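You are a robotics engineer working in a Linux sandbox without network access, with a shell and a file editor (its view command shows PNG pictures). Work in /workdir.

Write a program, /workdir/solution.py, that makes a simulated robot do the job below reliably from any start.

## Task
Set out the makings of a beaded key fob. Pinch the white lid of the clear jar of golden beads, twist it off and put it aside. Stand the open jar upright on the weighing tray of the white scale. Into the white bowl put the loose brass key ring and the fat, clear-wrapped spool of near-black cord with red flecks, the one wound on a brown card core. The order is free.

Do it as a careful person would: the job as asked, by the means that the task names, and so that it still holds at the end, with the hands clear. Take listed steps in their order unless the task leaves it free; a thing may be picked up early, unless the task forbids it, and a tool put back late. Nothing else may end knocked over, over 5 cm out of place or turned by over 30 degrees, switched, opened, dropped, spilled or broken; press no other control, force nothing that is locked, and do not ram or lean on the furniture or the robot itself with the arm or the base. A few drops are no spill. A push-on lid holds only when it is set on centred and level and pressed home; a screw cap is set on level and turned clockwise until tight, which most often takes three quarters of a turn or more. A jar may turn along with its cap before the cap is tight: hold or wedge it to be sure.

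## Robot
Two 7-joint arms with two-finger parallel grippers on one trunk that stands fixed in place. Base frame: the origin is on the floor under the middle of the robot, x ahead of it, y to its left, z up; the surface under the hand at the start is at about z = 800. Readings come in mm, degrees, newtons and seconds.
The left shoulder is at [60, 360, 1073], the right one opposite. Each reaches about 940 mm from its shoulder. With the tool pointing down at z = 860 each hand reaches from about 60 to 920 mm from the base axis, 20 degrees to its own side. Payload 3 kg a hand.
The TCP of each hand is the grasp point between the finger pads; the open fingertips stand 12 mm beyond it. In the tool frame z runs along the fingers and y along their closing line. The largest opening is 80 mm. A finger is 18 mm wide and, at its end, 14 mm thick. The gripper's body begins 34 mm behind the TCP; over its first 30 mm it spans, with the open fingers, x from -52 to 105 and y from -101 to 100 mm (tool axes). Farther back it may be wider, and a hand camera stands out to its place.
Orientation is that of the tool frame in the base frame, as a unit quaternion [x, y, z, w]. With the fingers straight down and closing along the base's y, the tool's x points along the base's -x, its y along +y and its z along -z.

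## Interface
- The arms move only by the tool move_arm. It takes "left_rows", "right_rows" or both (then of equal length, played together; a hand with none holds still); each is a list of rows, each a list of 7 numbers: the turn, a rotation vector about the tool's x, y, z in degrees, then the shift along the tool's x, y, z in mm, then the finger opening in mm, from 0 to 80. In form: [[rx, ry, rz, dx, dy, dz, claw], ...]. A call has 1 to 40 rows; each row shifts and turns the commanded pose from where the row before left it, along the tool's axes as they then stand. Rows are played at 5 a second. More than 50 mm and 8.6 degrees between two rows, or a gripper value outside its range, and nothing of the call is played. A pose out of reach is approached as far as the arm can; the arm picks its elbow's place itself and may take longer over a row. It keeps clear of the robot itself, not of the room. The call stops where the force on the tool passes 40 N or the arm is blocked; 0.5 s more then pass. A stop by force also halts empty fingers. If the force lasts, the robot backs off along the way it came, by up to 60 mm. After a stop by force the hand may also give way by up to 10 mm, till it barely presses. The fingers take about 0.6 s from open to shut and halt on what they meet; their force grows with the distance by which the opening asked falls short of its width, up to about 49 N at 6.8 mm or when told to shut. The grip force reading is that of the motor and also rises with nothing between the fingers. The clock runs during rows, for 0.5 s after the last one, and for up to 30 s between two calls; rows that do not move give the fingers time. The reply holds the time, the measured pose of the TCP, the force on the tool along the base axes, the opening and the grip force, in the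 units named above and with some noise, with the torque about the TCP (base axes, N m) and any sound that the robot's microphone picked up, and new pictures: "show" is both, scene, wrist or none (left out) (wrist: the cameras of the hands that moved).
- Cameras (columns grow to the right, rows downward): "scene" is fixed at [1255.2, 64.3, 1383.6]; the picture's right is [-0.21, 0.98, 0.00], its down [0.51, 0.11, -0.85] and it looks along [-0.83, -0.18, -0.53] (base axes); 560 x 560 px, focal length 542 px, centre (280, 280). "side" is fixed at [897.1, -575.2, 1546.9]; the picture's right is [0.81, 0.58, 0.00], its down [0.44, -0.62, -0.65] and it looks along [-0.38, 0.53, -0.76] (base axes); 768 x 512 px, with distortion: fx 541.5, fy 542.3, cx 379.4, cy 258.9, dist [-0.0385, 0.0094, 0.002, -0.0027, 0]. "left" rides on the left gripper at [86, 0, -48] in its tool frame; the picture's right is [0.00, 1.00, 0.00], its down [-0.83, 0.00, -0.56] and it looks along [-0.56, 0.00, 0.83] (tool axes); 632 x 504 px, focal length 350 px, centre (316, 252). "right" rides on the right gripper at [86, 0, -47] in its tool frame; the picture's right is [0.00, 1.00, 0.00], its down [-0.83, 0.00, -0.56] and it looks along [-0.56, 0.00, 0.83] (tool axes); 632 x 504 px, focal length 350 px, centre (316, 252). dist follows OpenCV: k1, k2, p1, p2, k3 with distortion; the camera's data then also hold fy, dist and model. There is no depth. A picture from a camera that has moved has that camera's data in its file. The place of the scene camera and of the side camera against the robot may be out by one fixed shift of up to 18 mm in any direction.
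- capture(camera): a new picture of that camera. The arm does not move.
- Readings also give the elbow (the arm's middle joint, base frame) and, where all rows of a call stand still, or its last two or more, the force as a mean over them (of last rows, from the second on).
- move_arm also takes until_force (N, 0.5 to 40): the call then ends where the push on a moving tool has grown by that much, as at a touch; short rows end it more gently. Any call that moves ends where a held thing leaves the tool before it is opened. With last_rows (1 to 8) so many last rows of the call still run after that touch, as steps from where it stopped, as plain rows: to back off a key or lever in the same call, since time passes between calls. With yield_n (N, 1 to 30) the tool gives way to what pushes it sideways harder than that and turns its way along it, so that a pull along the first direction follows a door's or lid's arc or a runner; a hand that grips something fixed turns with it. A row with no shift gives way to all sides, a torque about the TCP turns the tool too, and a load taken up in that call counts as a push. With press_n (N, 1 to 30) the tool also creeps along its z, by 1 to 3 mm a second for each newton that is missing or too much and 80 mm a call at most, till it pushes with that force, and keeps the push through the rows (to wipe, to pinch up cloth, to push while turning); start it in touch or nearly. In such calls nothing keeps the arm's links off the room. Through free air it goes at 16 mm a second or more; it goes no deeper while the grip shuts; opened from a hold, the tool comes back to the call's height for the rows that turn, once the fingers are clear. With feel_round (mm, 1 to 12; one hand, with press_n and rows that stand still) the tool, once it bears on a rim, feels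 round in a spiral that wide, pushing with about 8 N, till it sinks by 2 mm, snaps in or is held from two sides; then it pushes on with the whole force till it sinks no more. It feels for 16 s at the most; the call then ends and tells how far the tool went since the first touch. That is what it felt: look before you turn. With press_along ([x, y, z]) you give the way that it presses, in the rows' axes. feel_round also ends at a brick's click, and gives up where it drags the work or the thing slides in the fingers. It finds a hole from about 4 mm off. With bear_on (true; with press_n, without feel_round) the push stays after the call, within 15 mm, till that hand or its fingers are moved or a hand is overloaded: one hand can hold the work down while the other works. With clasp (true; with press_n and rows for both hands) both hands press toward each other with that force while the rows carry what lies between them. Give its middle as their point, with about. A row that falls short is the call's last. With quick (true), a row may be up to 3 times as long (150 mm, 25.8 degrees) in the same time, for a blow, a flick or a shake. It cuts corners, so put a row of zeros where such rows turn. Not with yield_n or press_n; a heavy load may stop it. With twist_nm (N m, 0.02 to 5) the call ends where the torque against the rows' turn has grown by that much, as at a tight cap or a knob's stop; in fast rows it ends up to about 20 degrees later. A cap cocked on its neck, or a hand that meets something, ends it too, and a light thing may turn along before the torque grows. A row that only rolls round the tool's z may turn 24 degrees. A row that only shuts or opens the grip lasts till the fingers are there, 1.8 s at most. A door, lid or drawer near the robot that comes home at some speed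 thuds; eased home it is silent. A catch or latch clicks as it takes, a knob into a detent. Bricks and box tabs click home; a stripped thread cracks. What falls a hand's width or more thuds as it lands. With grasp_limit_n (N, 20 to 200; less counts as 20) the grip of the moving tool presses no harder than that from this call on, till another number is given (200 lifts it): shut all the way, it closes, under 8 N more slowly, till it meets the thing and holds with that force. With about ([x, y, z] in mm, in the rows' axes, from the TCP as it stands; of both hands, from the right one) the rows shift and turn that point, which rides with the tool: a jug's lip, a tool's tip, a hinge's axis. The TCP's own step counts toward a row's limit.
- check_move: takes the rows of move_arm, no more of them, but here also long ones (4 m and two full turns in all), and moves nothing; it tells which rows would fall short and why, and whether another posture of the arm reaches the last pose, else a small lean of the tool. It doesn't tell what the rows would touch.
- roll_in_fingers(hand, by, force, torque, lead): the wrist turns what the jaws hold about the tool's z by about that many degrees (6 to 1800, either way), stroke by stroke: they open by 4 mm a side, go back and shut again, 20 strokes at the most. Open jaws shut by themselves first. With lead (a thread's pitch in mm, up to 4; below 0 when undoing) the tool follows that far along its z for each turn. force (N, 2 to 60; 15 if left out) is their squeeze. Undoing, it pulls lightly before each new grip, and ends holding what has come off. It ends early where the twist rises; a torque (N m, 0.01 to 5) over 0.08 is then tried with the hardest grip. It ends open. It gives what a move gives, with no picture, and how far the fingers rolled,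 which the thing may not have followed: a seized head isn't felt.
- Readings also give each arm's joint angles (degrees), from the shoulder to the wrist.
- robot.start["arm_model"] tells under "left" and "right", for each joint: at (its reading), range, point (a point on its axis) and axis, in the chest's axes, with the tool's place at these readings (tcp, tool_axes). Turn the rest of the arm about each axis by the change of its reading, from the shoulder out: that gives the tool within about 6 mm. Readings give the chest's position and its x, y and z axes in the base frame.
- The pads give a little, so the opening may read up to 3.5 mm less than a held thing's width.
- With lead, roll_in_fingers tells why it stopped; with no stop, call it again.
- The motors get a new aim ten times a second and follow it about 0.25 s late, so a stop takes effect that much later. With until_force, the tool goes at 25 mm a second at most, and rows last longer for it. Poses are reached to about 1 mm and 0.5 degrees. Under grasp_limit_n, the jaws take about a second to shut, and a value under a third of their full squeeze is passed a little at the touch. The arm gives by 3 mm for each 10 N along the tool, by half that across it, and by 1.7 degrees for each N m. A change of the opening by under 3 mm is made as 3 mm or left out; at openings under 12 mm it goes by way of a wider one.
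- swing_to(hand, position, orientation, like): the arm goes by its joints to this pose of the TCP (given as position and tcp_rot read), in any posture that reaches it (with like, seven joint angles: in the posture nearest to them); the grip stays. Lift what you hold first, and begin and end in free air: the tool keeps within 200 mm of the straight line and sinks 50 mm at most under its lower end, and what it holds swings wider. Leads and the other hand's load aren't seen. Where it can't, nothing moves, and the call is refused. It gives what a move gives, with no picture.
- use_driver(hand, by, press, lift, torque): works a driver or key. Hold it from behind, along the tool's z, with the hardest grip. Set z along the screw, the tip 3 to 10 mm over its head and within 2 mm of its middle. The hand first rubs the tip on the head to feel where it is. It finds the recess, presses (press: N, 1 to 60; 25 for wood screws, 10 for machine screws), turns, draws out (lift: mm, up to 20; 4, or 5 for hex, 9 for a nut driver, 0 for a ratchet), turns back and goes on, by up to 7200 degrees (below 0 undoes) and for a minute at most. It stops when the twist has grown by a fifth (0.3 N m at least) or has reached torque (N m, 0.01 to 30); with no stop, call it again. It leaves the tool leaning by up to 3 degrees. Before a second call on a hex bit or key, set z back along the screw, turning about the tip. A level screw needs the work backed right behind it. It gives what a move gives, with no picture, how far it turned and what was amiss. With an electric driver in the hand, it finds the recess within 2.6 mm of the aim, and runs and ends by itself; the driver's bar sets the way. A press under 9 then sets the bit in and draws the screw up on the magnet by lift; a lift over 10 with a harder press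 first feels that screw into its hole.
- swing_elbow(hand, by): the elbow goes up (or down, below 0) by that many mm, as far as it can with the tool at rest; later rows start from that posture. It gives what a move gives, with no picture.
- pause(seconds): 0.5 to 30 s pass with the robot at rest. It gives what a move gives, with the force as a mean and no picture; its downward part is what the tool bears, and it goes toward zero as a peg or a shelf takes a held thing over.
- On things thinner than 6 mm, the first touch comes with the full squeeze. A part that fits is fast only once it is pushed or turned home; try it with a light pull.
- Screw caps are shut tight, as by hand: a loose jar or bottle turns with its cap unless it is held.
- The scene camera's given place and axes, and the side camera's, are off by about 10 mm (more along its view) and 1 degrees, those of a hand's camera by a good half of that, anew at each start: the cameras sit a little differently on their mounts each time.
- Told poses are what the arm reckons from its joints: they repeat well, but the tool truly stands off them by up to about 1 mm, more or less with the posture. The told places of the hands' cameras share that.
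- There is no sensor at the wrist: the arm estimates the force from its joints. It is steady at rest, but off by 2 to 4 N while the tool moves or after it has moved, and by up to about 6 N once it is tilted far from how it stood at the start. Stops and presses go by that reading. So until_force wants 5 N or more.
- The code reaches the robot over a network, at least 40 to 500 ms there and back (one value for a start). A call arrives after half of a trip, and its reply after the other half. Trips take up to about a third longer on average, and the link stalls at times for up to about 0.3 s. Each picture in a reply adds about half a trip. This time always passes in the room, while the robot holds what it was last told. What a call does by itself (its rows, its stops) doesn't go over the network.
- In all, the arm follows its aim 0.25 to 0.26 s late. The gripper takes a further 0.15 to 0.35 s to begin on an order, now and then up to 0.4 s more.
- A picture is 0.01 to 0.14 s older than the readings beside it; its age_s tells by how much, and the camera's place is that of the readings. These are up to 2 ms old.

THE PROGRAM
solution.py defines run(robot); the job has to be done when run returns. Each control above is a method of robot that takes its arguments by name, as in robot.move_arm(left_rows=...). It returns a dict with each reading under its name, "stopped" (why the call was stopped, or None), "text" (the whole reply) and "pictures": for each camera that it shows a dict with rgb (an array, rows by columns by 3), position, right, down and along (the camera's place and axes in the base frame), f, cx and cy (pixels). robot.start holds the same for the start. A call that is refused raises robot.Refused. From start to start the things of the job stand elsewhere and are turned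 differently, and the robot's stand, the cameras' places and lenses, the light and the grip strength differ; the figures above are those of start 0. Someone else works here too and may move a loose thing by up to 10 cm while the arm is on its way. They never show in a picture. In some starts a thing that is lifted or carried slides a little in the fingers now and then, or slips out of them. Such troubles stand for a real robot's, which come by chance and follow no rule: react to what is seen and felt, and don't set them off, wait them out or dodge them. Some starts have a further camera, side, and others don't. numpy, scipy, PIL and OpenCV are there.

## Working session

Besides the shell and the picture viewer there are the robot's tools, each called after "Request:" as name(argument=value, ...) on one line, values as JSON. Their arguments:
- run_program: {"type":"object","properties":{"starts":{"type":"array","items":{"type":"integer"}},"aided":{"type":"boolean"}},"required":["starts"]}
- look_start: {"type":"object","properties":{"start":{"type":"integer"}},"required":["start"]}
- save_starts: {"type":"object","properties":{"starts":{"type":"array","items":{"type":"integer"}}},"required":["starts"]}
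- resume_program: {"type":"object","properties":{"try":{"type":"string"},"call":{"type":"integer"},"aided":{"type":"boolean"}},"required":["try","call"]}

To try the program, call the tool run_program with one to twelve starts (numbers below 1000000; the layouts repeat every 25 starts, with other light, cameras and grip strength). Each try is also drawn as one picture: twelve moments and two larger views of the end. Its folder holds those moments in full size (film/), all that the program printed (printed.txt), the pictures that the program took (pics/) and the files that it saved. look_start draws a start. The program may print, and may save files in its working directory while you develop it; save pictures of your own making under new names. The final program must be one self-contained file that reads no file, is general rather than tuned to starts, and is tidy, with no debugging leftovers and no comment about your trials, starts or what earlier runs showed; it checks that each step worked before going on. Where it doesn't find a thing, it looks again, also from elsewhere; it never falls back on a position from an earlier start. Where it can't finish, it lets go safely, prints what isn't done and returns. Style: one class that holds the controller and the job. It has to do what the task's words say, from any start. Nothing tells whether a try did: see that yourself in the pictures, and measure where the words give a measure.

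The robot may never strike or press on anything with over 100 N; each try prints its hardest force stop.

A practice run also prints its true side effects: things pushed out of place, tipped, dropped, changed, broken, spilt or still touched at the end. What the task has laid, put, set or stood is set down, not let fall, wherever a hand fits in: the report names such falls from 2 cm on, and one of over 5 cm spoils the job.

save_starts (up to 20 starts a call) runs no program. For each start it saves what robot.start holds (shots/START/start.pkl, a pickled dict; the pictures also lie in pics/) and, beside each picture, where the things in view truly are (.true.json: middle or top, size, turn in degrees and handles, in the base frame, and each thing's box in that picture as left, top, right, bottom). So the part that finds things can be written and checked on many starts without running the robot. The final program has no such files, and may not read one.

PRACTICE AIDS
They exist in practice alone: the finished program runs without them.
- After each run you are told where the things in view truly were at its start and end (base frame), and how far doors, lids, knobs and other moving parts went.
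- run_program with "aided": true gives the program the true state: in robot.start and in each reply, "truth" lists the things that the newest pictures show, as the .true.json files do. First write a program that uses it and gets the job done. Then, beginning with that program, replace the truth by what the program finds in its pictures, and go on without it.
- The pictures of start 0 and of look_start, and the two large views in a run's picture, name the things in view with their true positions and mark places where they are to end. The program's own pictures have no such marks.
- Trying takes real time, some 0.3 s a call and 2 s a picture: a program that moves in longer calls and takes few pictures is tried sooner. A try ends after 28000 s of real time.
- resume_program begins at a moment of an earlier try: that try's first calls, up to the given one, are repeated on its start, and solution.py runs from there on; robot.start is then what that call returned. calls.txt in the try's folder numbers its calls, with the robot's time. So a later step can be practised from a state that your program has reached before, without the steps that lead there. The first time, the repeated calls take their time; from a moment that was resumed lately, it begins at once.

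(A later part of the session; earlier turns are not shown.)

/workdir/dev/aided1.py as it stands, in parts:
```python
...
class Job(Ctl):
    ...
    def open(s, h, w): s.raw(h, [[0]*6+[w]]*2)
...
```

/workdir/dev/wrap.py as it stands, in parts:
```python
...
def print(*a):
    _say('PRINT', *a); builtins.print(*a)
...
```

Request:
run_program(starts=[143,144,145,146,147,148,149,150,151,152,153,154])

```text
start 143: the program ran to its end; ended at 423 s after 238 calls; force stops 0; side effects: none; picture: runs/036_start143/film.png
truly, at the start (base frame, mm): bead jar middle [713.0, -242.0, 846.0], turned 100.0 degrees; wrapped red and teal spool middle [761.0, -331.0, 818.0], turned -90.0 degrees; bead bowl top [652.0, -5.0, 807.0], turned 138.0 degrees; brass key ring middle [611.0, -117.0, 802.0], turned 169.0 degrees; bench scale pan top [728.0, 190.0, 818.0], turned -90.0 degrees; bead jar lid middle [713.0, -242.0, 889.0], turned 100.0 degrees; bench scale tare button middle [624.0, 135.0, 819.0], slid to -0.0 (shut 0.0, open 2.0); bead bowl middle [652.0, -5.0, 823.0], turned 138.0 degrees; bench scale middle [710.0, 190.0, 809.0], turned -90.0 degrees
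truly, at the end (base frame, mm): bead jar middle [723.0, 185.0, 864.0], turned 25.0 degrees; wrapped red and teal spool middle [647.0, 9.0, 836.0], turned -124.0 degrees; bead bowl top [653.0, -2.0, 807.0], turned 140.0 degrees; brass key ring middle [651.0, -3.0, 809.0], turned 74.0 degrees; bench scale pan top [728.0, 190.0, 818.0], turned -90.0 degrees; bead jar lid middle [652.0, -344.0, 807.0], turned -153.0 degrees; order card middle [670.0, 620.0, 800.0], turned -94.0 degrees
truly, parts that move: bench scale tare button slides from 0 (shut) to 2 (open) mm: -0 at the start, -0 to -0 on the way, -0 at the end; mailing box lid turns from 0 (shut) to 115 (open) degrees: -0 at the start, -0 to -0 on the way, -0 at the end
Trouble: the closed jar slipped out of the fingers.
Trouble: the closed jar slipped out of the fingers.
Trouble: the closed jar slipped out of the fingers.
Trouble: the open jar slipped out of the fingers.
Trouble: the open jar slipped out of the fingers.
Trouble: the ring slipped out of the fingers.
Trouble: the spool slipped out of the fingers.
Trouble: the spool slipped out of the fingers.
Done: the lid twisted off and put aside
Done: the open jar on the scale
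Done: the key ring in the bowl
Done: the spool in the bowl

start 144: the program ran to its end; ended at 336 s after 151 calls; force stops 0; side effects: none; picture: runs/036_start144/film.png
truly, at the start (base frame, mm): bead jar middle [581.0, -131.0, 846.0], turned 126.0 degrees; wrapped red and teal spool middle [711.0, -281.0, 818.0], turned -90.0 degrees; bead bowl top [648.0, 64.0, 807.0], turned -127.0 degrees; brass key ring middle [562.0, -40.0, 802.0], turned 169.0 degrees; bench scale pan top [678.0, 240.0, 818.0], turned -90.0 degrees; bead jar lid middle [581.0, -131.0, 889.0], turned 126.0 degrees; bench scale tare button middle [574.0, 185.0, 819.0], slid to -0.0 (shut 0.0, open 2.0); bench scale middle [660.0, 240.0, 809.0], turned -90.0 degrees; bead bowl middle [648.0, 64.0, 823.0], turned -127.0 degrees; wrapped lilac spool middle [827.0, 141.0, 814.0], turned 174.0 degrees; wrapped coral spool middle [838.0, 186.0, 814.0], turned 72.0 degrees; wrapped ivory spool middle [854.0, 293.0, 814.0], turned 46.0 degrees; blossom twin pack middle [885.0, 239.0, 814.0], turned -52.0 degrees; iceland blue cord spool middle [903.0, -2.0, 922.0], turned -90.0 degrees; sea blue cord spool middle [932.0, -3.0, 956.0], turned -90.0 degrees; clear pack of orange cord middle [887.0, 114.0, 815.0], turned -90.0 degrees
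truly, at the end (base frame, mm): bead jar middle [674.0, 239.0, 864.0], turned 45.0 degrees; wrapped red and teal spool middle [636.0, 77.0, 840.0], turned -101.0 degrees; bead bowl top [650.0, 64.0, 807.0], turned -127.0 degrees; brass key ring middle [648.0, 67.0, 809.0], turned 158.0 degrees; bench scale pan top [678.0, 240.0, 818.0], turned -90.0 degrees; bead jar lid middle [611.0, -365.0, 807.0], turned -125.0 degrees; order card middle [620.0, 670.0, 800.0], turned -94.0 degrees; bench scale tare button middle [574.0, 185.0, 819.0], slid to -0.0 (shut 0.0, open 2.0); bench scale middle [660.0, 240.0, 809.0], turned -90.0 degrees
truly, parts that move: bench scale tare button slides from 0 (shut) to 2 (open) mm: -0 at the start, -0 to -0 on the way, -0 at the end; mailing box lid turns from 0 (shut) to 115 (open) degrees: -0 at the start, -0 to -0 on the way, -0 at the end
Trouble: the open jar slipped out of the fingers.
Trouble: the open jar slipped out of the fingers.
Trouble: the ring slipped out of the fingers.
Done: the lid twisted off and put aside
Done: the open jar on the scale
Done: the key ring in the bowl
Done: the spool in the bowl

start 145: the program ran to its end; ended at 225 s after 116 calls; force stops 0; side effects: brass key ring was let fall 4 cm into its place; picture: runs/036_start145/film.png
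truly, at the start (base frame, mm): bead jar middle [727.0, -8.0, 846.0], turned -93.0 degrees; wrapped red and teal spool middle [661.0, -281.0, 818.0], turned -90.0 degrees; bead bowl top [594.0, 47.0, 807.0], turned -52.0 degrees; brass key ring middle [527.0, -60.0, 802.0], turned 47.0 degrees; bench scale pan top [628.0, 240.0, 818.0], turned -90.0 degrees; bead jar lid middle [727.0, -8.0, 889.0], turned -93.0 degrees; bench scale tare button middle [524.0, 185.0, 819.0], slid to -0.0 (shut 0.0, open 2.0); jade blue cord spool middle [853.0, -91.0, 922.0], turned -90.0 degrees; bench scale middle [610.0, 240.0, 809.0], turned -90.0 degrees; whale-fall blue cord spool middle [853.0, -61.0, 922.0], turned -90.0 degrees; navy twin pack middle [812.0, -210.0, 814.0], turned -93.0 degrees; kraft sample tray middle [870.0, -70.0, 944.0], turned -90.0 degrees; moonlight blue cord spool middle [882.0, -62.0, 956.0], turned -90.0 degrees; slate twin pack middle [820.0, -164.0, 814.0], turned -110.0 degrees; prussian blue cord spool middle [853.0, -32.0, 922.0], turned -90.0 degrees; wave blue cord spool middle [882.0, -32.0, 956.0], turned -90.0 degrees
truly, at the end (base frame, mm): bead jar middle [625.0, 232.0, 864.0], turned 164.0 degrees; wrapped red and teal spool middle [584.0, 58.0, 839.0], turned -105.0 degrees; bead bowl top [595.0, 47.0, 807.0], turned -51.0 degrees; brass key ring middle [593.0, 32.0, 809.0], turned 110.0 degrees; bench scale pan top [628.0, 240.0, 818.0], turned -90.0 degrees; order card middle [570.0, 670.0, 800.0], turned -94.0 degrees; bench scale middle [610.0, 240.0, 809.0], turned -90.0 degrees; bench scale tare button middle [524.0, 185.0, 819.0], slid to -0.0 (shut 0.0, open 2.0); bead jar lid middle [558.0, -219.0, 807.0], turned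 16.0 degrees; sponge middle [570.0, -750.0, 816.0]
truly, parts that move: bench scale tare button slides from 0 (shut) to 2 (open) mm: -0 at the start, -0 to -0 on the way, -0 at the end; mailing box lid turns from 0 (shut) to 115 (open) degrees: -0 at the start, -0 to -0 on the way, -0 at the end
Trouble: the ring slipped out of the fingers.
Done: the lid twisted off and put aside
Done: the open jar on the scale
Done: the key ring in the bowl
Done: the spool in the bowl

start 146: the program ran to its end; ended at 227 s after 113 calls; force stops 0; side effects: none; picture: runs/036_start146/film.png
truly, at the start (base frame, mm): bead jar middle [617.0, -213.0, 846.0], turned 174.0 degrees; wrapped red and teal spool middle [711.0, -281.0, 818.0], turned -90.0 degrees; bead bowl top [626.0, 73.0, 807.0], turned 72.0 degrees; brass key ring middle [610.0, -48.0, 802.0], turned -158.0 degrees; bench scale pan top [678.0, 240.0, 818.0], turned -90.0 degrees; bead jar lid middle [617.0, -213.0, 889.0], turned 174.0 degrees; bench scale tare button middle [574.0, 185.0, 819.0], slid to -0.0 (shut 0.0, open 2.0); bead bowl middle [626.0, 73.0, 823.0], turned 72.0 degrees; bench scale middle [660.0, 240.0, 809.0], turned -90.0 degrees; wrapped lilac spool middle [827.0, 141.0, 814.0], turned 174.0 degrees; wrapped coral spool middle [838.0, 186.0, 814.0], turned 72.0 degrees; iceland blue cord spool middle [903.0, -2.0, 922.0], turned -90.0 degrees; sea blue cord spool middle [932.0, -3.0, 956.0], turned -90.0 degrees; prussian blue cord spool middle [903.0, -32.0, 922.0], turned -90.0 degrees; wave blue cord spool middle [932.0, -32.0, 956.0], turned -90.0 degrees; wrapped dusky rose spool middle [849.0, 8.0, 815.0], turned -17.0 degrees
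truly, at the end (base frame, mm): bead jar middle [675.0, 246.0, 864.0], turned 95.0 degrees; wrapped red and teal spool middle [611.0, 88.0, 838.0], turned -94.0 degrees; bead bowl top [628.0, 73.0, 807.0], turned 72.0 degrees; brass key ring middle [627.0, 75.0, 809.0], turned 118.0 degrees; bench scale pan top [678.0, 240.0, 818.0], turned -90.0 degrees; bead jar lid middle [609.0, -359.0, 807.0], turned -76.0 degrees; order card middle [620.0, 670.0, 800.0], turned -94.0 degrees; bench scale tare button middle [574.0, 185.0, 819.0], slid to -0.0 (shut 0.0, open 2.0); bench scale middle [660.0, 240.0, 809.0], turned -90.0 degrees
truly, parts that move: bench scale tare button slides from 0 (shut) to 2 (open) mm: -0 at the start, -0 to -0 on the way, -0 at the end; mailing box lid turns from 0 (shut) to 115 (open) degrees: -0 at the start, -0 to -0 on the way, -0 at the end
Done: the lid twisted off and put aside
Done: the open jar on the scale
Done: the key ring in the bowl
Done: the spool in the bowl

start 147: the program ran to its end; ended at 246 s after 128 calls; force stops 0; side effects: none; picture: runs/036_start147/film.png
truly, at the start (base frame, mm): bead jar middle [673.0, -44.0, 846.0], turned -5.0 degrees; wrapped red and teal spool middle [661.0, -281.0, 818.0], turned -90.0 degrees; bead bowl top [648.0, 71.0, 807.0], turned 71.0 degrees; brass key ring middle [610.0, -74.0, 802.0], turned -82.0 degrees; bench scale pan top [628.0, 240.0, 818.0], turned -90.0 degrees; bench scale middle [610.0, 240.0, 809.0], turned -90.0 degrees; bench scale tare button middle [524.0, 185.0, 819.0], slid to -0.0 (shut 0.0, open 2.0); bead jar lid middle [673.0, -44.0, 889.0], turned -5.0 degrees; bead bowl middle [648.0, 71.0, 823.0], turned 71.0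 degrees; sea blue cord spool middle [882.0, -3.0, 956.0], turned -90.0 degrees; wrapped lilac spool middle [777.0, 141.0, 814.0], turned 174.0 degrees; wrapped coral spool middle [788.0, 186.0, 814.0], turned 72.0 degrees; iceland blue cord spool middle [853.0, -2.0, 922.0], turned -90.0 degrees; wave blue cord spool middle [882.0, -32.0, 956.0], turned -90.0 degrees; prussian blue cord spool middle [853.0, -32.0, 922.0], turned -90.0 degrees; wrapped ivory spool middle [804.0, 293.0, 814.0], turned 46.0 degrees
truly, at the end (base frame, mm): bead jar middle [632.0, 237.0, 864.0], turned -104.0 degrees; wrapped red and teal spool middle [638.0, 79.0, 840.0], turned -98.0 degrees; bead bowl top [647.0, 71.0, 807.0], turned 72.0 degrees; brass key ring middle [647.0, 70.0, 809.0], turned -134.0 degrees; bench scale pan top [628.0, 240.0, 818.0], turned -90.0 degrees; bead jar lid middle [566.0, -337.0, 807.0], turned 101.0 degrees; order card middle [570.0, 670.0, 800.0], turned -94.0 degrees; bench scale middle [610.0, 240.0, 809.0], turned -90.0 degrees; bench scale tare button middle [524.0, 185.0, 819.0], slid to -0.0 (shut 0.0, open 2.0); sponge middle [570.0, -750.0, 816.0]
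truly, parts that move: bench scale tare button slides from 0 (shut) to 2 (open) mm: -0 at the start, -0 to -0 on the way, -0 at the end; mailing box lid turns from 0 (shut) to 115 (open) degrees: -0 at the start, -0 to -0 on the way, -0 at the end
Trouble: the ring slipped out of the fingers.
Done: the lid twisted off and put aside
Done: the open jar on the scale
Done: the key ring in the bowl
Done: the spool in the bowl

start 148: the program ran to its end; ended at 220 s after 114 calls; force stops 0; side effects: none; picture: runs/036_start148/film.png
truly, at the start (base frame, mm): bead jar middle [578.0, -354.0, 846.0], turned 7.0 degrees; wrapped red and teal spool middle [711.0, -281.0, 818.0], turned -90.0 degrees; bead bowl top [693.0, 77.0, 807.0], turned 0.0 degrees; brass key ring middle [666.0, -30.0, 802.0], turned -164.0 degrees; bench scale pan top [678.0, 240.0, 818.0], turned -90.0 degrees; bead jar lid middle [578.0, -354.0, 889.0], turned 7.0 degrees; bench scale tare button middle [574.0, 185.0, 819.0], slid to -0.0 (shut 0.0, open 2.0); bead bowl middle [693.0, 77.0, 823.0], turned 0.0 degrees; bench scale middle [660.0, 240.0, 809.0], turned -90.0 degrees; wrapped lilac spool middle [827.0, 141.0, 814.0], turned 174.0 degrees; iceland blue cord spool middle [903.0, -2.0, 922.0], turned -90.0 degrees; sea blue cord spool middle [932.0, -3.0, 956.0], turned -90.0 degrees; wrapped coral spool middle [838.0, 186.0, 814.0], turned 72.0 degrees; prussian blue cord spool middle [903.0, -32.0, 922.0], turned -90.0 degrees; wave blue cord spool middle [932.0, -32.0, 956.0], turned -90.0 degrees
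truly, at the end (base frame, mm): bead jar middle [686.0, 237.0, 864.0], turned -79.0 degrees; wrapped red and teal spool middle [676.0, 90.0, 834.0], turned -86.0 degrees; bead bowl top [693.0, 77.0, 807.0], turned -1.0 degrees; brass key ring middle [694.0, 75.0, 809.0], turned 120.0 degrees; bench scale pan top [678.0, 240.0, 818.0], turned -90.0 degrees; order card middle [620.0, 670.0, 800.0], turned -94.0 degrees; bench scale tare button middle [574.0, 185.0, 819.0], slid to -0.0 (shut 0.0, open 2.0); bench scale middle [660.0, 240.0, 809.0], turned -90.0 degrees
truly, parts that move: bench scale tare button slides from 0 (shut) to 2 (open) mm: -0 at the start, -0 to -0 on the way, -0 at the end; mailing box lid turns from 0 (shut) to 115 (open) degrees: -0 at the start, -0 to -0 on the way, -0 at the end; printer power switch turns from -12 (shut) to 12 (open) degrees: -12 at the start, -12 to -12 on the way, -12 at the end
Done: the lid twisted off and put aside
Done: the open jar on the scale
Done: the key ring in the bowl
Done: the spool in the bowl

start 149: the program ran to its end; ended at 220 s after 111 calls; force stops 0; side effects: none; picture: runs/036_start149/film.png
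truly, at the start (base frame, mm): bead jar middle [604.0, -269.0, 846.0], turned 140.0 degrees; wrapped red and teal spool middle [711.0, -281.0, 818.0], turned -90.0 degrees; bead bowl top [672.0, 48.0, 807.0], turned 167.0 degrees; brass key ring middle [663.0, -31.0, 802.0], turned 98.0 degrees; bench scale pan top [678.0, 240.0, 818.0], turned -90.0 degrees; bead jar lid middle [604.0, -269.0, 889.0], turned 140.0 degrees; bench scale tare button middle [574.0, 185.0, 819.0], slid to -0.0 (shut 0.0, open 2.0); bead bowl middle [672.0, 48.0, 823.0], turned 167.0 degrees; bench scale middle [660.0, 240.0, 809.0], turned -90.0 degrees; wrapped lilac spool middle [827.0, 142.0, 814.0], turned 174.0 degrees; iceland blue cord spool middle [903.0, -2.0, 922.0], turned -90.0 degrees; sea blue cord spool middle [932.0, -3.0, 956.0], turned -90.0 degrees; wrapped coral spool middle [838.0, 186.0, 814.0], turned 72.0 degrees; prussian blue cord spool middle [903.0, -32.0, 922.0], turned -90.0 degrees; wave blue cord spool middle [932.0, -32.0, 956.0], turned -90.0 degrees; whale-fall blue cord spool middle [903.0, -61.0, 922.0], turned -90.0 degrees
truly, at the end (base frame, mm): bead jar middle [669.0, 232.0, 864.0], turned 50.0 degrees; wrapped red and teal spool middle [661.0, 57.0, 840.0], turned -97.0 degrees; bead bowl top [672.0, 48.0, 807.0], turned 167.0 degrees; brass key ring middle [670.0, 48.0, 809.0], turned 13.0 degrees; bench scale pan top [678.0, 240.0, 818.0], turned -90.0 degrees; bead jar lid middle [621.0, -401.0, 807.0], turned -111.0 degrees; order card middle [620.0, 670.0, 800.0], turned -94.0 degrees; bench scale tare button middle [574.0, 185.0, 819.0], slid to -0.0 (shut 0.0, open 2.0); bench scale middle [660.0, 240.0, 809.0], turned -90.0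 degrees
truly, parts that move: bench scale tare button slides from 0 (shut) to 2 (open) mm: -0 at the start, -0 to -0 on the way, -0 at the end; mailing box lid turns from 0 (shut) to 115 (open) degrees: -0 at the start, -0 to -0 on the way, -0 at the end
Done: the lid twisted off and put aside
Done: the open jar on the scale
Done: the key ring in the bowl
Done: the spool in the bowl

start 150: the program ran to its end; ended at 249 s after 113 calls; force stops 0; side effects: none; picture: runs/036_start150/film.png
truly, at the start (base frame, mm): bead jar middle [607.0, -393.0, 846.0], turned -58.0 degrees; wrapped red and teal spool middle [711.0, -331.0, 818.0], turned -90.0 degrees; bead bowl top [692.0, 10.0, 807.0], turned -104.0 degrees; brass key ring middle [543.0, -74.0, 802.0], turned 144.0 degrees; bench scale pan top [678.0, 190.0, 818.0], turned -90.0 degrees; bead jar lid middle [607.0, -393.0, 889.0], turned -58.0 degrees; bench scale tare button middle [574.0, 135.0, 819.0], slid to -0.0 (shut 0.0, open 2.0); bead bowl middle [692.0, 10.0, 823.0], turned -104.0 degrees; bench scale middle [660.0, 190.0, 809.0], turned -90.0 degrees
truly, at the end (base frame, mm): bead jar middle [676.0, 201.0, 864.0], turned -153.0 degrees; wrapped red and teal spool middle [675.0, 23.0, 836.0], turned -87.0 degrees; bead bowl top [694.0, 10.0, 807.0], turned -105.0 degrees; brass key ring middle [691.0, 11.0, 809.0], turned 145.0 degrees; bench scale pan top [678.0, 190.0, 818.0], turned -90.0 degrees; order card middle [620.0, 620.0, 800.0], turned -94.0 degrees; bead jar lid middle [615.0, -268.0, 807.0], turned 52.0 degrees
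truly, parts that move: bench scale tare button slides from 0 (shut) to 2 (open) mm: -0 at the start, -0 to -0 on the way, -0 at the end; mailing box lid turns from 0 (shut) to 115 (open) degrees: -0 at the start, -0 to -0 on the way, -0 at the end
Done: the lid twisted off and put aside
Done: the open jar on the scale
Done: the key ring in the bowl
Done: the spool in the bowl

start 151: the program ran to its end; ended at 234 s after 111 calls; force stops 0; side effects: none; picture: runs/036_start151/film.png
truly, at the start (base frame, mm): bead jar middle [690.0, -250.0, 846.0], turned -15.0 degrees; wrapped red and teal spool middle [661.0, -331.0, 818.0], turned -90.0 degrees; bead bowl top [576.0, 15.0, 807.0], turned -150.0 degrees; brass key ring middle [513.0, -88.0, 802.0], turned 175.0 degrees; bench scale pan top [628.0, 190.0, 818.0], turned -90.0 degrees; bench scale tare button middle [524.0, 135.0, 819.0], slid to -0.0 (shut 0.0, open 2.0); bench scale middle [610.0, 190.0, 809.0], turned -90.0 degrees; bead bowl middle [576.0, 15.0, 823.0], turned -150.0 degrees; bead jar lid middle [690.0, -250.0, 889.0], turned -15.0 degrees; wrapped lilac spool middle [777.0, 92.0, 814.0], turned 174.0 degrees; wrapped coral spool middle [788.0, 136.0, 814.0], turned 72.0 degrees; sea blue cord spool middle [882.0, -53.0, 956.0], turned -90.0 degrees; iceland blue cord spool middle [853.0, -52.0, 922.0], turned -90.0 degrees; wave blue cord spool middle [882.0, -82.0, 956.0], turned -90.0 degrees; prussian blue cord spool middle [853.0, -82.0, 922.0], turned -90.0 degrees; wrapped ivory spool middle [804.0, 244.0, 814.0], turned 46.0 degrees
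truly, at the end (base frame, mm): bead jar middle [637.0, 195.0, 864.0], turned -102.0 degrees; wrapped red and teal spool middle [565.0, 23.0, 841.0], turned -108.0 degrees; bead bowl top [576.0, 15.0, 807.0], turned -150.0 degrees; brass key ring middle [574.0, 15.0, 809.0], turned 116.0 degrees; bench scale pan top [628.0, 190.0, 818.0], turned -90.0 degrees; order card middle [570.0, 620.0, 800.0], turned -94.0 degrees; bead jar lid middle [569.0, -275.0, 807.0], turned 95.0 degrees
truly, parts that move: bench scale tare button slides from 0 (shut) to 2 (open) mm: -0 at the start, -0 to -0 on the way, -0 at the end; mailing box lid turns from 0 (shut) to 115 (open) degrees: -0 at the start, -0 to -0 on the way, -0 at the end
Done: the lid twisted off and put aside
Done: the open jar on the scale
Done: the key ring in the bowl
Done: the spool in the bowl

start 152: the program ran to its end; ended at 263 s after 116 calls; force stops 0; side effects: none; picture: runs/036_start152/film.png
truly, at the start (base frame, mm): bead jar middle [636.0, -361.0, 846.0], turned 100.0 degrees; wrapped red and teal spool middle [761.0, -331.0, 818.0], turned -90.0 degrees; bead bowl top [655.0, 18.0, 807.0], turned 176.0 degrees; brass key ring middle [643.0, -92.0, 802.0], turned -29.0 degrees; bench scale pan top [728.0, 190.0, 818.0], turned -90.0 degrees; bead jar lid middle [636.0, -361.0, 889.0], turned 100.0 degrees; bench scale tare button middle [624.0, 135.0, 819.0], slid to -0.0 (shut 0.0, open 2.0); bead bowl middle [655.0, 18.0, 823.0], turned 176.0 degrees; bench scale middle [710.0, 190.0, 809.0], turned -90.0 degrees
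truly, at the end (base frame, mm): bead jar middle [728.0, 196.0, 864.0], turned 16.0 degrees; wrapped red and teal spool middle [646.0, 27.0, 839.0], turned -99.0 degrees; bead bowl top [655.0, 18.0, 807.0], turned 176.0 degrees; brass key ring middle [655.0, 19.0, 809.0], turned -32.0 degrees; bench scale pan top [728.0, 190.0, 818.0], turned -90.0 degrees; order card middle [670.0, 620.0, 800.0], turned -94.0 degrees
truly, parts that move: bench scale tare button slides from 0 (shut) to 2 (open) mm: -0 at the start, -0 to -0 on the way, -0 at the end; mailing box lid turns from 0 (shut) to 115 (open) degrees: -0 at the start, -0 to -0 on the way, -0 at the end
Done: the lid twisted off and put aside
Done: the open jar on the scale
Done: the key ring in the bowl
Done: the spool in the bowl

start 153: the program ran to its end; ended at 235 s after 111 calls; force stops 0; side effects: none; picture: runs/036_start153/film.png
truly, at the start (base frame, mm): bead jar middle [616.0, -234.0, 846.0], turned 105.0 degrees; wrapped red and teal spool middle [661.0, -331.0, 818.0], turned -90.0 degrees; bead bowl top [562.0, 0.0, 807.0], turned -68.0 degrees; brass key ring middle [590.0, -111.0, 802.0], turned 96.0 degrees; bench scale pan top [628.0, 190.0, 818.0], turned -90.0 degrees; bead jar lid middle [616.0, -234.0, 889.0], turned 105.0 degrees; bench scale tare button middle [524.0, 135.0, 819.0], slid to -0.0 (shut 0.0, open 2.0); bench scale middle [610.0, 190.0, 809.0], turned -90.0 degrees; bead bowl middle [562.0, 0.0, 823.0], turned -68.0 degrees; jade blue cord spool middle [853.0, -141.0, 922.0], turned -90.0 degrees; navy twin pack middle [812.0, -260.0, 814.0], turned -93.0 degrees; whale-fall blue cord spool middle [853.0, -111.0, 922.0], turned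 -90.0 degrees; kraft sample tray middle [870.0, -120.0, 944.0], turned -90.0 degrees; moonlight blue cord spool middle [882.0, -112.0, 956.0], turned -90.0 degrees; slate twin pack middle [820.0, -214.0, 814.0], turned -110.0 degrees; prussian blue cord spool middle [853.0, -82.0, 922.0], turned -90.0 degrees
truly, at the end (base frame, mm): bead jar middle [632.0, 184.0, 864.0], turned 14.0 degrees; wrapped red and teal spool middle [547.0, 16.0, 835.0], turned -90.0 degrees; bead bowl top [564.0, 0.0, 807.0], turned -68.0 degrees; brass key ring middle [562.0, 0.0, 809.0], turned -8.0 degrees; bench scale pan top [628.0, 190.0, 818.0], turned -90.0 degrees; bead jar lid middle [563.0, -402.0, 807.0], turned -147.0 degrees; order card middle [570.0, 620.0, 800.0], turned -94.0 degrees
truly, parts that move: bench scale tare button slides from 0 (shut) to 2 (open) mm: -0 at the start, -0 to -0 on the way, -0 at the end; mailing box lid turns from 0 (shut) to 115 (open) degrees: -0 at the start, -0 to -0 on the way, -0 at the end
Done: the lid twisted off and put aside
Done: the open jar on the scale
Done: the key ring in the bowl
Done: the spool in the bowl

start 154: the program ran to its end; ended at 478 s after 391 calls; force stops 0; side effects: bead jar tipped; picture: runs/036_start154/film.png
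truly, at the start (base frame, mm): bead jar middle [604.0, -166.0, 846.0], turned 13.0 degrees; wrapped red and teal spool middle [661.0, -331.0, 818.0], turned -90.0 degrees; bead bowl top [631.0, 4.0, 807.0], turned 37.0 degrees; brass key ring middle [610.0, -90.0, 802.0], turned -53.0 degrees; bench scale pan top [628.0, 190.0, 818.0], turned -90.0 degrees; bead jar lid middle [604.0, -166.0, 889.0], turned 13.0 degrees; bench scale tare button middle [524.0, 135.0, 819.0], slid to -0.0 (shut 0.0, open 2.0); bench scale middle [610.0, 190.0, 809.0], turned -90.0 degrees; navy twin pack middle [812.0, -260.0, 814.0], turned -93.0 degrees; bead bowl middle [631.0, 4.0, 823.0], turned 37.0 degrees; jade blue cord spool middle [853.0, -141.0, 922.0], turned -90.0 degrees; slate twin pack middle [820.0, -214.0, 814.0], turned -110.0 degrees; whale-fall blue cord spool middle [853.0, -111.0, 922.0], turned -90.0 degrees; kraft sample tray middle [870.0, -120.0, 944.0], turned -90.0 degrees; moonlight blue cord spool middle [882.0, -112.0, 956.0], turned -90.0 degrees; prussian blue cord spool middle [853.0, -82.0, 922.0], turned -90.0 degrees
truly, at the end (base frame, mm): bead jar middle [538.0, -9.0, 830.0], turned 6.0 degrees; wrapped red and teal spool middle [661.0, -331.0, 818.0], turned -90.0 degrees; bead bowl top [632.0, 4.0, 807.0], turned 36.0 degrees; brass key ring middle [610.0, -90.0, 802.0], turned -53.0 degrees; bench scale pan top [628.0, 190.0, 818.0], turned -90.0 degrees; order card middle [570.0, 620.0, 800.0], turned -94.0 degrees
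truly, parts that move: bench scale tare button slides from 0 (shut) to 2 (open) mm: -0 at the start, -0 to -0 on the way, -0 at the end; mailing box lid turns from 0 (shut) to 115 (open) degrees: -0 at the start, -0 to -0 on the way, -0 at the end
Trouble: the closed jar slipped out of the fingers.
Trouble: the fallen jar is not to be seen.
Trouble: the fallen jar is not to be seen.
Trouble: the fallen jar is not to be seen.
Trouble: the fallen jar is not to be seen.
Trouble: the fallen jar is not to be seen.
Trouble: the fallen jar is not to be seen.
Trouble: the fallen jar is not to be seen.
Not done: the lid twisted off and put aside
Not done: the open jar on the scale
Not done: the key ring in the bowl
Not done: the spool in the bowl
```

View /workdir/runs/036_start154/film.png

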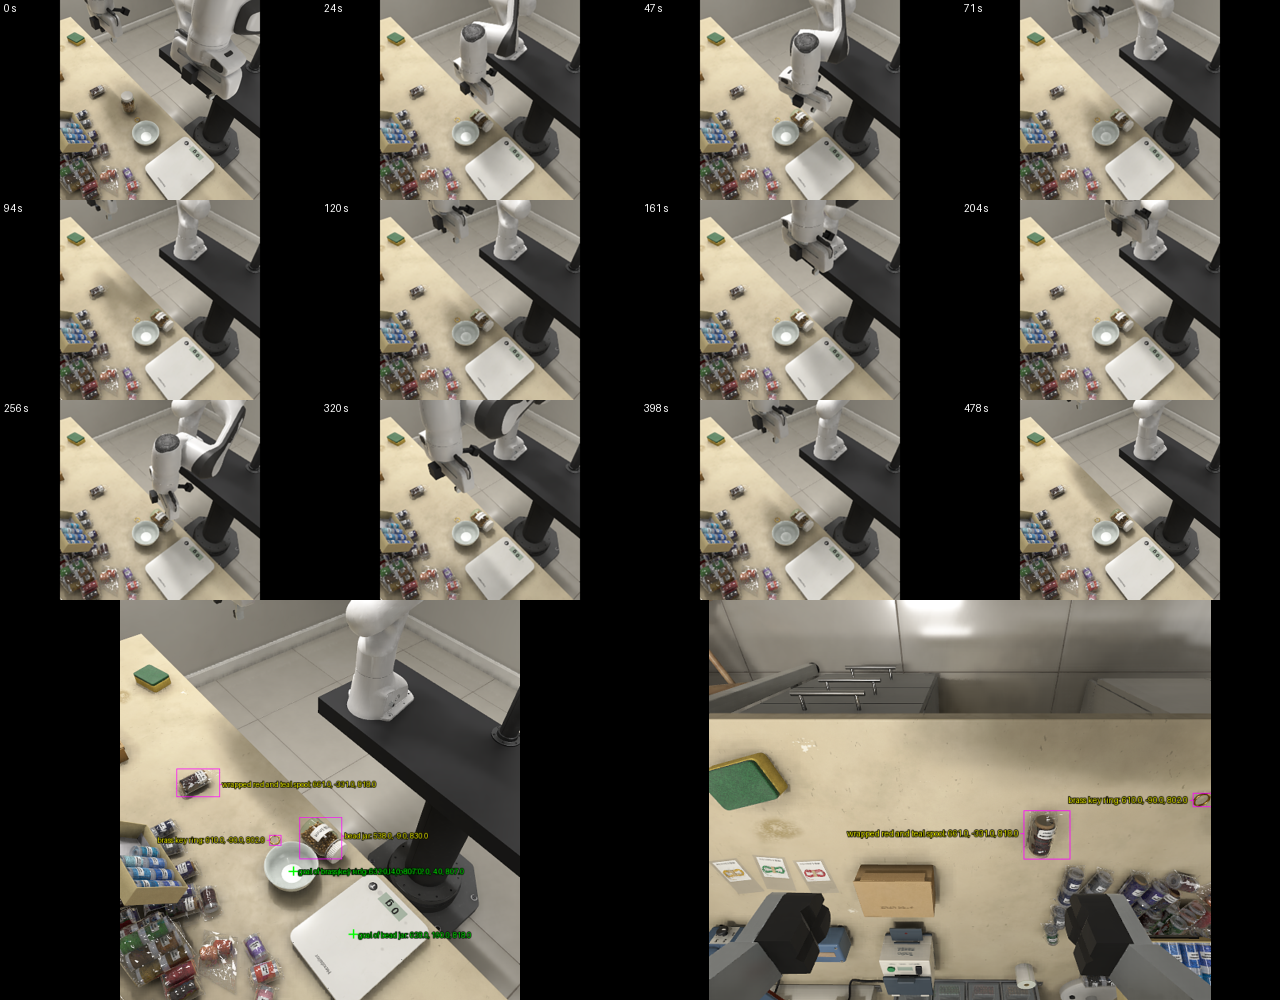

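```bash
cd /workdir; ls runs/036_start154 runs/036_start154/film; ls runs/036_start154/pics | wc -l; head -60 runs/036_start154/calls.txt; sed -n 300,556p dev/core.py
```

```text
runs/036_start154:
calls.txt
film
film.png
pics
printed.txt
solution.py

runs/036_start154/film:
00_0s.png
01_24s.png
02_47s.png
03_71s.png
04_94s.png
05_120s.png
06_161s.png
07_204s.png
08_256s.png
09_320s.png
10_398s.png
11_478s.png
362
1 1.0 s move_arm
2 3.2 s move_arm
3 4.1 s move_arm
4 5.7 s move_arm
5 7.5 s move_arm
6 7.5 s capture
7 9.8 s move_arm
8 9.8 s capture
9 12.7 s move_arm
10 12.8 s capture
11 14.7 s move_arm
12 14.7 s capture
13 18.4 s move_arm
14 20.3 s move_arm
15 21.4 s move_arm
16 23.1 s move_arm
17 24.0 s move_arm
18 25.4 s move_arm
19 26.1 s move_arm
20 29.0 s move_arm
21 30.8 s move_arm
22 30.9 s capture
23 32.3 s move_arm
24 32.3 s capture
25 33.8 s move_arm
26 33.9 s capture
27 35.6 s move_arm
28 35.6 s capture
29 37.5 s move_arm
30 37.5 s capture
31 39.2 s move_arm
32 39.3 s capture
33 41.3 s move_arm
34 41.4 s capture
35 43.1 s move_arm
36 43.1 s capture
37 46.6 s move_arm
38 46.6 s capture
39 49.4 s move_arm
40 49.5 s capture
41 51.6 s move_arm
42 51.7 s capture
43 55.0 s move_arm
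44 55.0 s capture
45 58.2 s move_arm
46 58.2 s capture
47 61.6 s move_arm
48 61.6 s capture
49 63.7 s move_arm
50 63.7 s capture
51 65.8 s move_arm
52 65.8 s capture
53 68.3 s move_arm
54 68.3 s capture
55 71.5 s move_arm
56 71.5 s capture
57 74.1 s move_arm
58 74.2 s capture
59 76.7 s move_arm
60 76.7 s capture
        """Centres of level circles at height z, clearest first, found by edges that face one point."""
        if step == CLOSE:               # from near by, the camera's uncertain height makes sizes less sure
            smallest, largest = round(0.92 * smallest), round(1.1 * largest)
        margin = int(largest / step) + 3
        plan = self.plan(view, z, box, step, margin * step)
        edges = 0
        for layer, weight in ((plan.blue, 1.5), (plan.red, 1.5), (plan.light, 1.0)):
            layer = cv2.GaussianBlur(layer * weight, (0, 0), 1.0)
            edges = edges + (cv2.Sobel(layer, -1, 0, 1) + 1j * cv2.Sobel(layer, -1, 1, 0)) ** 2 / 64
        size = np.abs(edges) + 1e-9
        edges = edges / (size + 0.04 * np.sqrt(size)) * plan.seen
        i, j = np.mgrid[-margin:margin + 1, -margin:margin + 1]
        score = np.zeros(edges.shape, np.float32)
        for radius in np.arange(smallest, largest + 0.1, step):
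            band = np.exp(-0.5 * ((np.hypot(i, j) - radius / step) / 0.6) ** 2)
            kernel = band / band.sum() * np.exp(2j * np.arctan2(j, i))
            fits = [cv2.filter2D(np.float32(part(edges)), -1, np.float32(part(kernel))) for part in (np.real, np.imag)]
            score = np.maximum(score, sum(fits))
        for i, j in self.peaks(score, margin, int(0.6 * smallest / step), least):
            weight = np.maximum(score[i - 1:i + 2, j - 1:j + 2] - 0.8 * score[i, j], 0)
            yield np.tensordot(weight, plan.xy[i - 1:i + 2, j - 1:j + 2]) / weight.sum()

    # --------------------------------------------------------------- finders
    # Each yields likely sightings, best first: the place xy, the height z to hover over and a yaw for the hand.

    def white_disc(self, view, xy, z):
        face = self.rings(view, xy, z, [5, 11, 17])
        return self.share(self.white(face), face.seen) > 0.55 and np.std(face.blue[face.seen]) < 0.06

    def yaw_clear_of(self, xy, name, within):
        """The yaw that keeps the hand's long side square to the way to a near neighbour."""
        way = self.seen[name].xy - xy if name in self.seen else np.array([within, 0])
        return float(np.clip(self.bearing(way), *YAW_RANGE)) if np.linalg.norm(way) < within else 0.0

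    def on_scale(self, xy):
        return 'scale' in self.seen and np.linalg.norm(xy - self.seen['scale'].xy) < 75

    def find_closed_jar(self, view, box, step):
        top = BENCH + LID_TOP
        for xy in self.circles(view, top, 22, 27, box, step, 0.4 if step == CLOSE else 0.5):
            body = self.column(view, xy, BENCH + 4, BENCH + 58, 25) & ~self.column(view, xy, top - 21, top, 27)
            if self.white_disc(view, xy, top) and (step == CLOSE or self.share(view.maps[..., 0] < -0.1, body) > 0.1):
                yield SimpleNamespace(xy=xy, z=top, yaw=0.0)

    def find_fallen_jar(self, view, box, step):
        """The lid as a white band at the end of a golden bar, best seen side-on, and the heading of the jar's base."""
        margin = int(84 / step)
        plan = self.plan(view, BENCH + JAR_RADIUS, box, step, margin * step)
        gold, white = (np.float32(flags & plan.seen) for flags in (plan.blue < -0.1, self.white(plan)))
        headings = np.arange(-100, 260, 5 * step)
        fits = []
        for heading in headings:
            body, lid = self.bar(margin, step, heading, 66, 52, shift=46), self.bar(margin, step, heading, 18, 52)
            fits.append(cv2.filter2D(gold, -1, body / body.sum()) * cv2.filter2D(white, -1, lid / lid.sum()))
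        for i, j in self.peaks(np.max(fits, 0), margin, margin, 0.5):
            heading = float(headings[np.argmax([fit[i, j] for fit in fits])])
            yield SimpleNamespace(xy=plan.xy[i, j], z=BENCH + LID_TOP, yaw=heading % 180 - 90, heading=heading)

    def find_lid(self, view, box, step):
        top = BENCH + LID_HEIGHT
        for xy in self.circles(view, top, 22, 27, box, step, 0.55):
            beyond = self.rings(view, xy, top, [36])
            if self.white_disc(view, xy, top) and self.share(self.foreign(beyond) < 1.2, beyond.seen) > 0.4:
                yield SimpleNamespace(xy=xy, z=top, yaw=self.yaw_clear_of(xy, 'open jar', 150))

    def find_open_jar(self, view, box, step):
        for base in (PAN, BENCH):
            z = base + NECK_BAND
            for xy in self.circles(view, z, 21, 28, box, step, 0.45):
                band, inside = self.rings(view, xy, z, [22.5, 24, 25.5]), self.rings(view, xy, z, [6, 12, 17])
                body = self.column(view, xy, base + 4, base + 58, 25)
                if (self.on_scale(xy) == (base == PAN) and (base == PAN or not self.white_disc(view, xy, z))
                        and self.share(band.blue.max(0) > 0.06, band.seen[1]) > 0.38
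                        and self.share(inside.blue < -0.12, inside.seen) < 0.88
                        and self.share(view.maps[..., 0] < -0.12, body) > 0.15):
                    yield SimpleNamespace(xy=xy, z=z, yaw=-20.0)

    def find_bowl(self, view, box, step):
        for xy in self.circles(view, BOWL_RIM, 50, 58, box, step, 0.16 if step == CLOSE else 0.45):
            wall = self.rings(view, xy, BOWL_RIM, [42, 48])
            if self.share((wall.blue > 0.06) & (wall.red < -0.02), wall.seen) > 0.35:
                yield SimpleNamespace(xy=xy, z=BOWL_RIM, yaw=self.yaw_clear_of(xy, 'open jar', 155))

    def find_ring(self, view, box, step):
        z, margin = BENCH + 2, int(20 / step)
        plan = self.plan(view, z, box, step, margin * step)
        r = np.hypot(*np.mgrid[-margin:margin + 1, -margin:margin + 1]) * step
        wire, rest = np.abs(r - 11) < 2, (r < 6) | ((r > 16) & (r < 20))
        score = cv2.filter2D(np.clip(-plan.blue, -0.3, 0.5) * plan.seen, -1, wire / wire.sum() - rest / rest.sum())
        for cell in self.peaks(score, margin, margin, 0.04):
            xy = plan.xy[cell]
            metal, hole, beyond = (self.rings(view, xy, z, radii) for radii in ([9.5, 11, 12.5], [2, 5], [18]))
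            blue, red = np.median(hole.blue), np.median(hole.red)
            plain = (np.abs(beyond.blue - blue) < 0.08) & (np.abs(beyond.red - red) < 0.06)
            doubt = max(np.std(hole.light), np.median(beyond.light) - np.median(hole.light) - 0.2, 0.04)
            gold = blue - np.median(metal.blue.min(0))
            on_bench = abs(blue) < 0.12 and abs(red) < 0.06 and plain.mean() > 0.6
            if on_bench and metal.seen.mean() > 0.9 and gold > 0.02 + doubt:
                yield SimpleNamespace(xy=xy, z=z, yaw=self.yaw_clear_of(xy, 'bowl', 170))

    def find_spool(self, view, box, step):
        """The fat spool of near-black cord on a brown core. Less is asked of one near where it was last."""
        def near_last(spool):
            return 'spool' in self.seen and np.linalg.norm(spool.xy - self.seen['spool'].xy) < 110

        yield from filter(near_last, self.standing_spools(view, box, step))
        lying = sorted(self.lying_spools(view, box, step), key=lambda spool: -spool.merit)
        yield from (spool for spool in lying if spool.merit > (1.2 if near_last(spool) else 1.65))

    def standing_spools(self, view, box, step):
        """Brown rings round a dark hole."""
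        top = BENCH + SPOOL_LENGTH
        for xy in self.circles(view, top, 11, 17, box, step, 0.35):
            hole, core, beyond = (self.rings(view, xy, top, radii) for radii in ([3, 6, 8], [11.5, 13, 14.5], [28]))
            red = np.median(hole.red)
            if (core.seen.all() and np.median(hole.light) < np.median(beyond.light) - 0.5 and red < 0.035
                    and np.mean(core.red.max(0) > max(red + 0.04, 0.05)) > 0.6):
                yield SimpleNamespace(xy=xy, z=top, yaw=0.0, upright=True)

    def lying_spools(self, view, box, step):
        """Bars of the spool's size, rated by their cord, their core and the bare bench round them."""
        margin = int(76 / step)
        plan = self.plan(view, BENCH + SPOOL_RADIUS, box, step, margin * step)
        odd = np.clip(self.foreign(plan) - 0.5, 0, 1)
        bare = np.float32((odd < 0.2) & plan.seen)
        lit, weight = (cv2.GaussianBlur(layer, (0, 0), 30 / step) for layer in (plan.light * bare, bare))
        dark = plan.light < lit / (weight + 1e-6) - 0.55
        cord = dark & (plan.blue > -0.05) & (plan.blue < 0.22) & (plan.red > -0.04)
        core = (plan.blue < 0.03) & (plan.blue > -0.25) & (plan.red > 0.06)
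        body = np.float32(np.maximum(odd, dark) * plan.seen)
        clear = cv2.erode(np.uint8(body < 0.4), np.ones((int(10 / step),) * 2)) * plan.seen
        surroundings = np.abs(np.hypot(*np.mgrid[-margin:margin + 1, -margin:margin + 1]) * step - 63) < 13
        bar = partial(self.bar, margin, step)
        yaws = np.arange(-90, 90, 5 * step)
        fits = []
        for yaw in yaws:
            inside, border = bar(yaw, 66, 32), bar(yaw, 106, 62) & ~bar(yaw, 90, 44)
            fits.append(cv2.filter2D(body, -1, inside / inside.sum() - 0.6 * border / border.sum()))
        score = np.max(fits, 0)
        for i, j in self.peaks(score, margin, int(30 / step), 0.45):
            yaw = float(yaws[np.argmax([fit[i, j] for fit in fits])])
            cut, whole = np.s_[i - margin:i + margin + 1, j - margin:j + margin + 1], bar(yaw, 84, 32)
            cord_share, core_share = cord[cut][bar(yaw, 60, 28)].mean(), core[cut][whole].mean()
            room = clear[cut][surroundings].mean()
            merit = score[i, j] + 0.7 * room + min(cord_share, 0.3) + 2 * min(core_share, 0.08)
            if cord_share > 0.15 and plan.seen[cut][whole].mean() > 0.8:
                middle = plan.xy[i, j] + self.down(yaw).apply([SPOOL_AIM, 0, 0])[:2]
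                yield SimpleNamespace(xy=middle, z=BENCH + SPOOL_LENGTH, yaw=yaw, upright=False, merit=merit)

    def find_scale(self, view, box, step):
        """The middle of the weighing tray, toward the end away from the display; if in doubt, the far end."""
        plan = self.plan(view, PAN, box, 3.0)
        white = np.uint8((plan.blue > 0.1) & (plan.red < 0.02) & plan.seen)
        white = cv2.morphologyEx(white, cv2.MORPH_CLOSE, np.ones((3, 3)))
        white = cv2.morphologyEx(white, cv2.MORPH_OPEN, cv2.getStructuringElement(cv2.MORPH_ELLIPSE, (15, 15)))
        for contour in cv2.findContours(white, cv2.RETR_EXTERNAL, cv2.CHAIN_APPROX_NONE)[0]:
            corners = cv2.boxPoints(cv2.minAreaRect(contour))[:, ::-1] * 3.0 + plan.xy[0, 0]
            short, long = sorted((corners[1] - corners[0], corners[2] - corners[1]), key=np.linalg.norm)
            width, length = np.linalg.norm(short), np.linalg.norm(long)
            if 150 < width < 190 and 195 < length < 240 and 9 * cv2.contourArea(contour) > 0.65 * width * length:
                middle, axis = corners.mean(0), long / length
                ends = [np.median(self.rings(view, middle + way * 84 * axis, PAN, [3, 7]).red) for way in (1, -1)]
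                away = np.sign(ends[0] - ends[1] if abs(ends[0] - ends[1]) > 0.03 else axis[0])
                yield SimpleNamespace(xy=middle + 18 * away * axis, z=PAN, yaw=0.0)

    # ------------------------------------------------------------- searching

    def spot(self, hand, name, near=None, within=30):
        """Look for a thing from where the hand is: all over the bench, or closely near a place."""
        finder = getattr(self, 'find_' + name.replace(' ', '_'))
        box, step = (AREA, WIDE) if near is None else (self.around(near, within), CLOSE)
        for thing in finder(self.look(hand), box, step):
            if sum(other == name and np.linalg.norm(thing.xy - xy) < 20 for other, xy in self.mistakes) < 2:
                self.seen[name] = thing
                return thing
        return None

    def search(self, hand, *names):
        """Look from one lookout after another until one of the things is found, and give its name."""
        lookouts = np.array(LOOKOUTS[hand], float)
        if names[0] in self.seen:
            lookouts = sorted(lookouts, key=lambda xy: np.linalg.norm(xy + [100, 0] - self.seen[names[0]].xy))
        for xy in lookouts:
            self.travel(hand, xy, OVERVIEW, 0)
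            for name in names:
                if self.spot(hand, name):
                    return name
        raise RuntimeError(f'the {names[0]} is not to be seen')

    def sight(self, hand, name, yaw=None):
        """Hover over a thing until a close look confirms its place. After a setback, look from another side."""
        if name not in self.seen:
            self.search(hand, name)
        for _ in range(7):
            thought = self.seen[name]
            aside = (0, 20, -20)[(self.troubles + len(self.mistakes)) % 3]
            self.travel(hand, thought.xy, thought.z + HOVER, (thought.yaw if yaw is None else yaw) + aside)
            thing = self.spot(hand, name, thought.xy)
            if not thing:
                self.mistakes.append((name, thought.xy))
                self.search(hand, name)
            elif np.linalg.norm(thing.xy - thought.xy) < 14:
                return thing
        raise RuntimeError(f'the place of the {name} could not be confirmed')

    def calibrate(self, hand, name):
        """Find how the camera sits on its mount by looking at one thing with the wrist turned both ways."""
        if hand in self.offset:
            return
        places, axes = [], []
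        for yaw in (40, -40):
            places.append(self.sight(hand, name, yaw).xy)
            axes.append(self.pose(hand)[1].as_matrix()[:2, :2])
        self.offset[hand] = np.linalg.solve(axes[0] - axes[1], places[1] - places[0])
        place = self.seen[name].xy = places[1] + axes[1] @ self.offset[hand]
        if np.linalg.norm(self.offset[hand]) > 18 or np.linalg.norm(self.sight(hand, name).xy - place) > 4:
            del self.offset[hand]
            raise RuntimeError(f'the looks at the {name} do not agree')

    def map_bench(self):
        """Note how much bare bench there is round every point on the right hand's side."""
        self.travel(RIGHT, np.array(LOOKOUTS[RIGHT][0], float), OVERVIEW, 0)
        self.bench = self.plan(self.look(RIGHT), BENCH, AREA, 3.0)
        steps = self.contrast(cv2.medianBlur(self.bench.light.copy(), 3))
        bare = (cv2.blur(self.foreign(self.bench), (2, 2)) < 1.1) & (steps < 0.2) & self.bench.seen
        self.bench.room = 3.0 * cv2.distanceTransform(np.uint8(bare), cv2.DIST_L2, 5)

    def distance_from(self, xy):
        return np.linalg.norm(self.bench.xy - xy, axis=-1)

    def room_at(self, xy):
        return self.bench.room.flat[np.argmin(self.distance_from(xy))]

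    def free_place(self, cost):
        """The place of least cost among those with room for a hand, within the right arm's reach."""
        stretch = np.maximum(self.distance_from(SHOULDER[RIGHT]) - REACH + 40, 0)
        cost = np.where(self.bench.room > 40, cost + 5 * stretch - np.minimum(self.bench.room, 80), np.inf)
        if not np.isfinite(cost.min()):
            raise RuntimeError('no free place was found on the bench')
        return self.bench.xy[np.unravel_index(np.argmin(cost), cost.shape)]

    # --------------------------------------------------------------- the lid

    def lid_is_aside(self):
        return self.lid_laid and bool(self.search(RIGHT, 'lid'))

    def put_lid_aside(self):
        self.map_bench()
        jars = ('closed jar', 'open jar') if self.lid_loosened else ('closed jar',)
        try:
            jar = self.search(RIGHT, *jars)
        except RuntimeError:
            return self.stand_jar_up()
        for name in ('spool', 'bowl'):
            self.spot(RIGHT, name)
        if jar == 'open jar':
            lid = self.sight(RIGHT, 'lid')
```

```bash
cd /workdir; ls runs/036_start154/pics | head -40; python3 - <<'E'
from PIL import Image
import glob
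fs=sorted(glob.glob('runs/036_start154/pics/*right.png'))
print(len(fs))
sel=fs[4:16]
W,H=421,336
im=Image.new('RGB',(W*4,H*3))
from PIL import ImageDraw
for k,f in enumerate(sel):
    a=Image.open(f).resize((W,H)); ImageDraw.Draw(a).text((4,4),f.split('/')[-1],fill=(255,0,0))
    im.paste(a,(k%4*W,k//4*H))
im.save('/tmp/a.png')
E
```

```text
000_left.json
000_left.png
000_right.json
000_right.png
000_scene.json
000_scene.png
000_side.json
000_side.png
007_right.json
007_right.png
009_right.json
009_right.png
012_right.json
012_right.png
014_right.json
014_right.png
027_right.json
027_right.png
029_right.json
029_right.png
031_right.json
031_right.png
034_right.json
034_right.png
036_right.json
036_right.png
038_right.json
038_right.png
041_right.json
041_right.png
043_right.json
043_right.png
046_right.json
046_right.png
048_right.json
048_right.png
051_right.json
051_right.png
053_right.json
053_right.png
178
```

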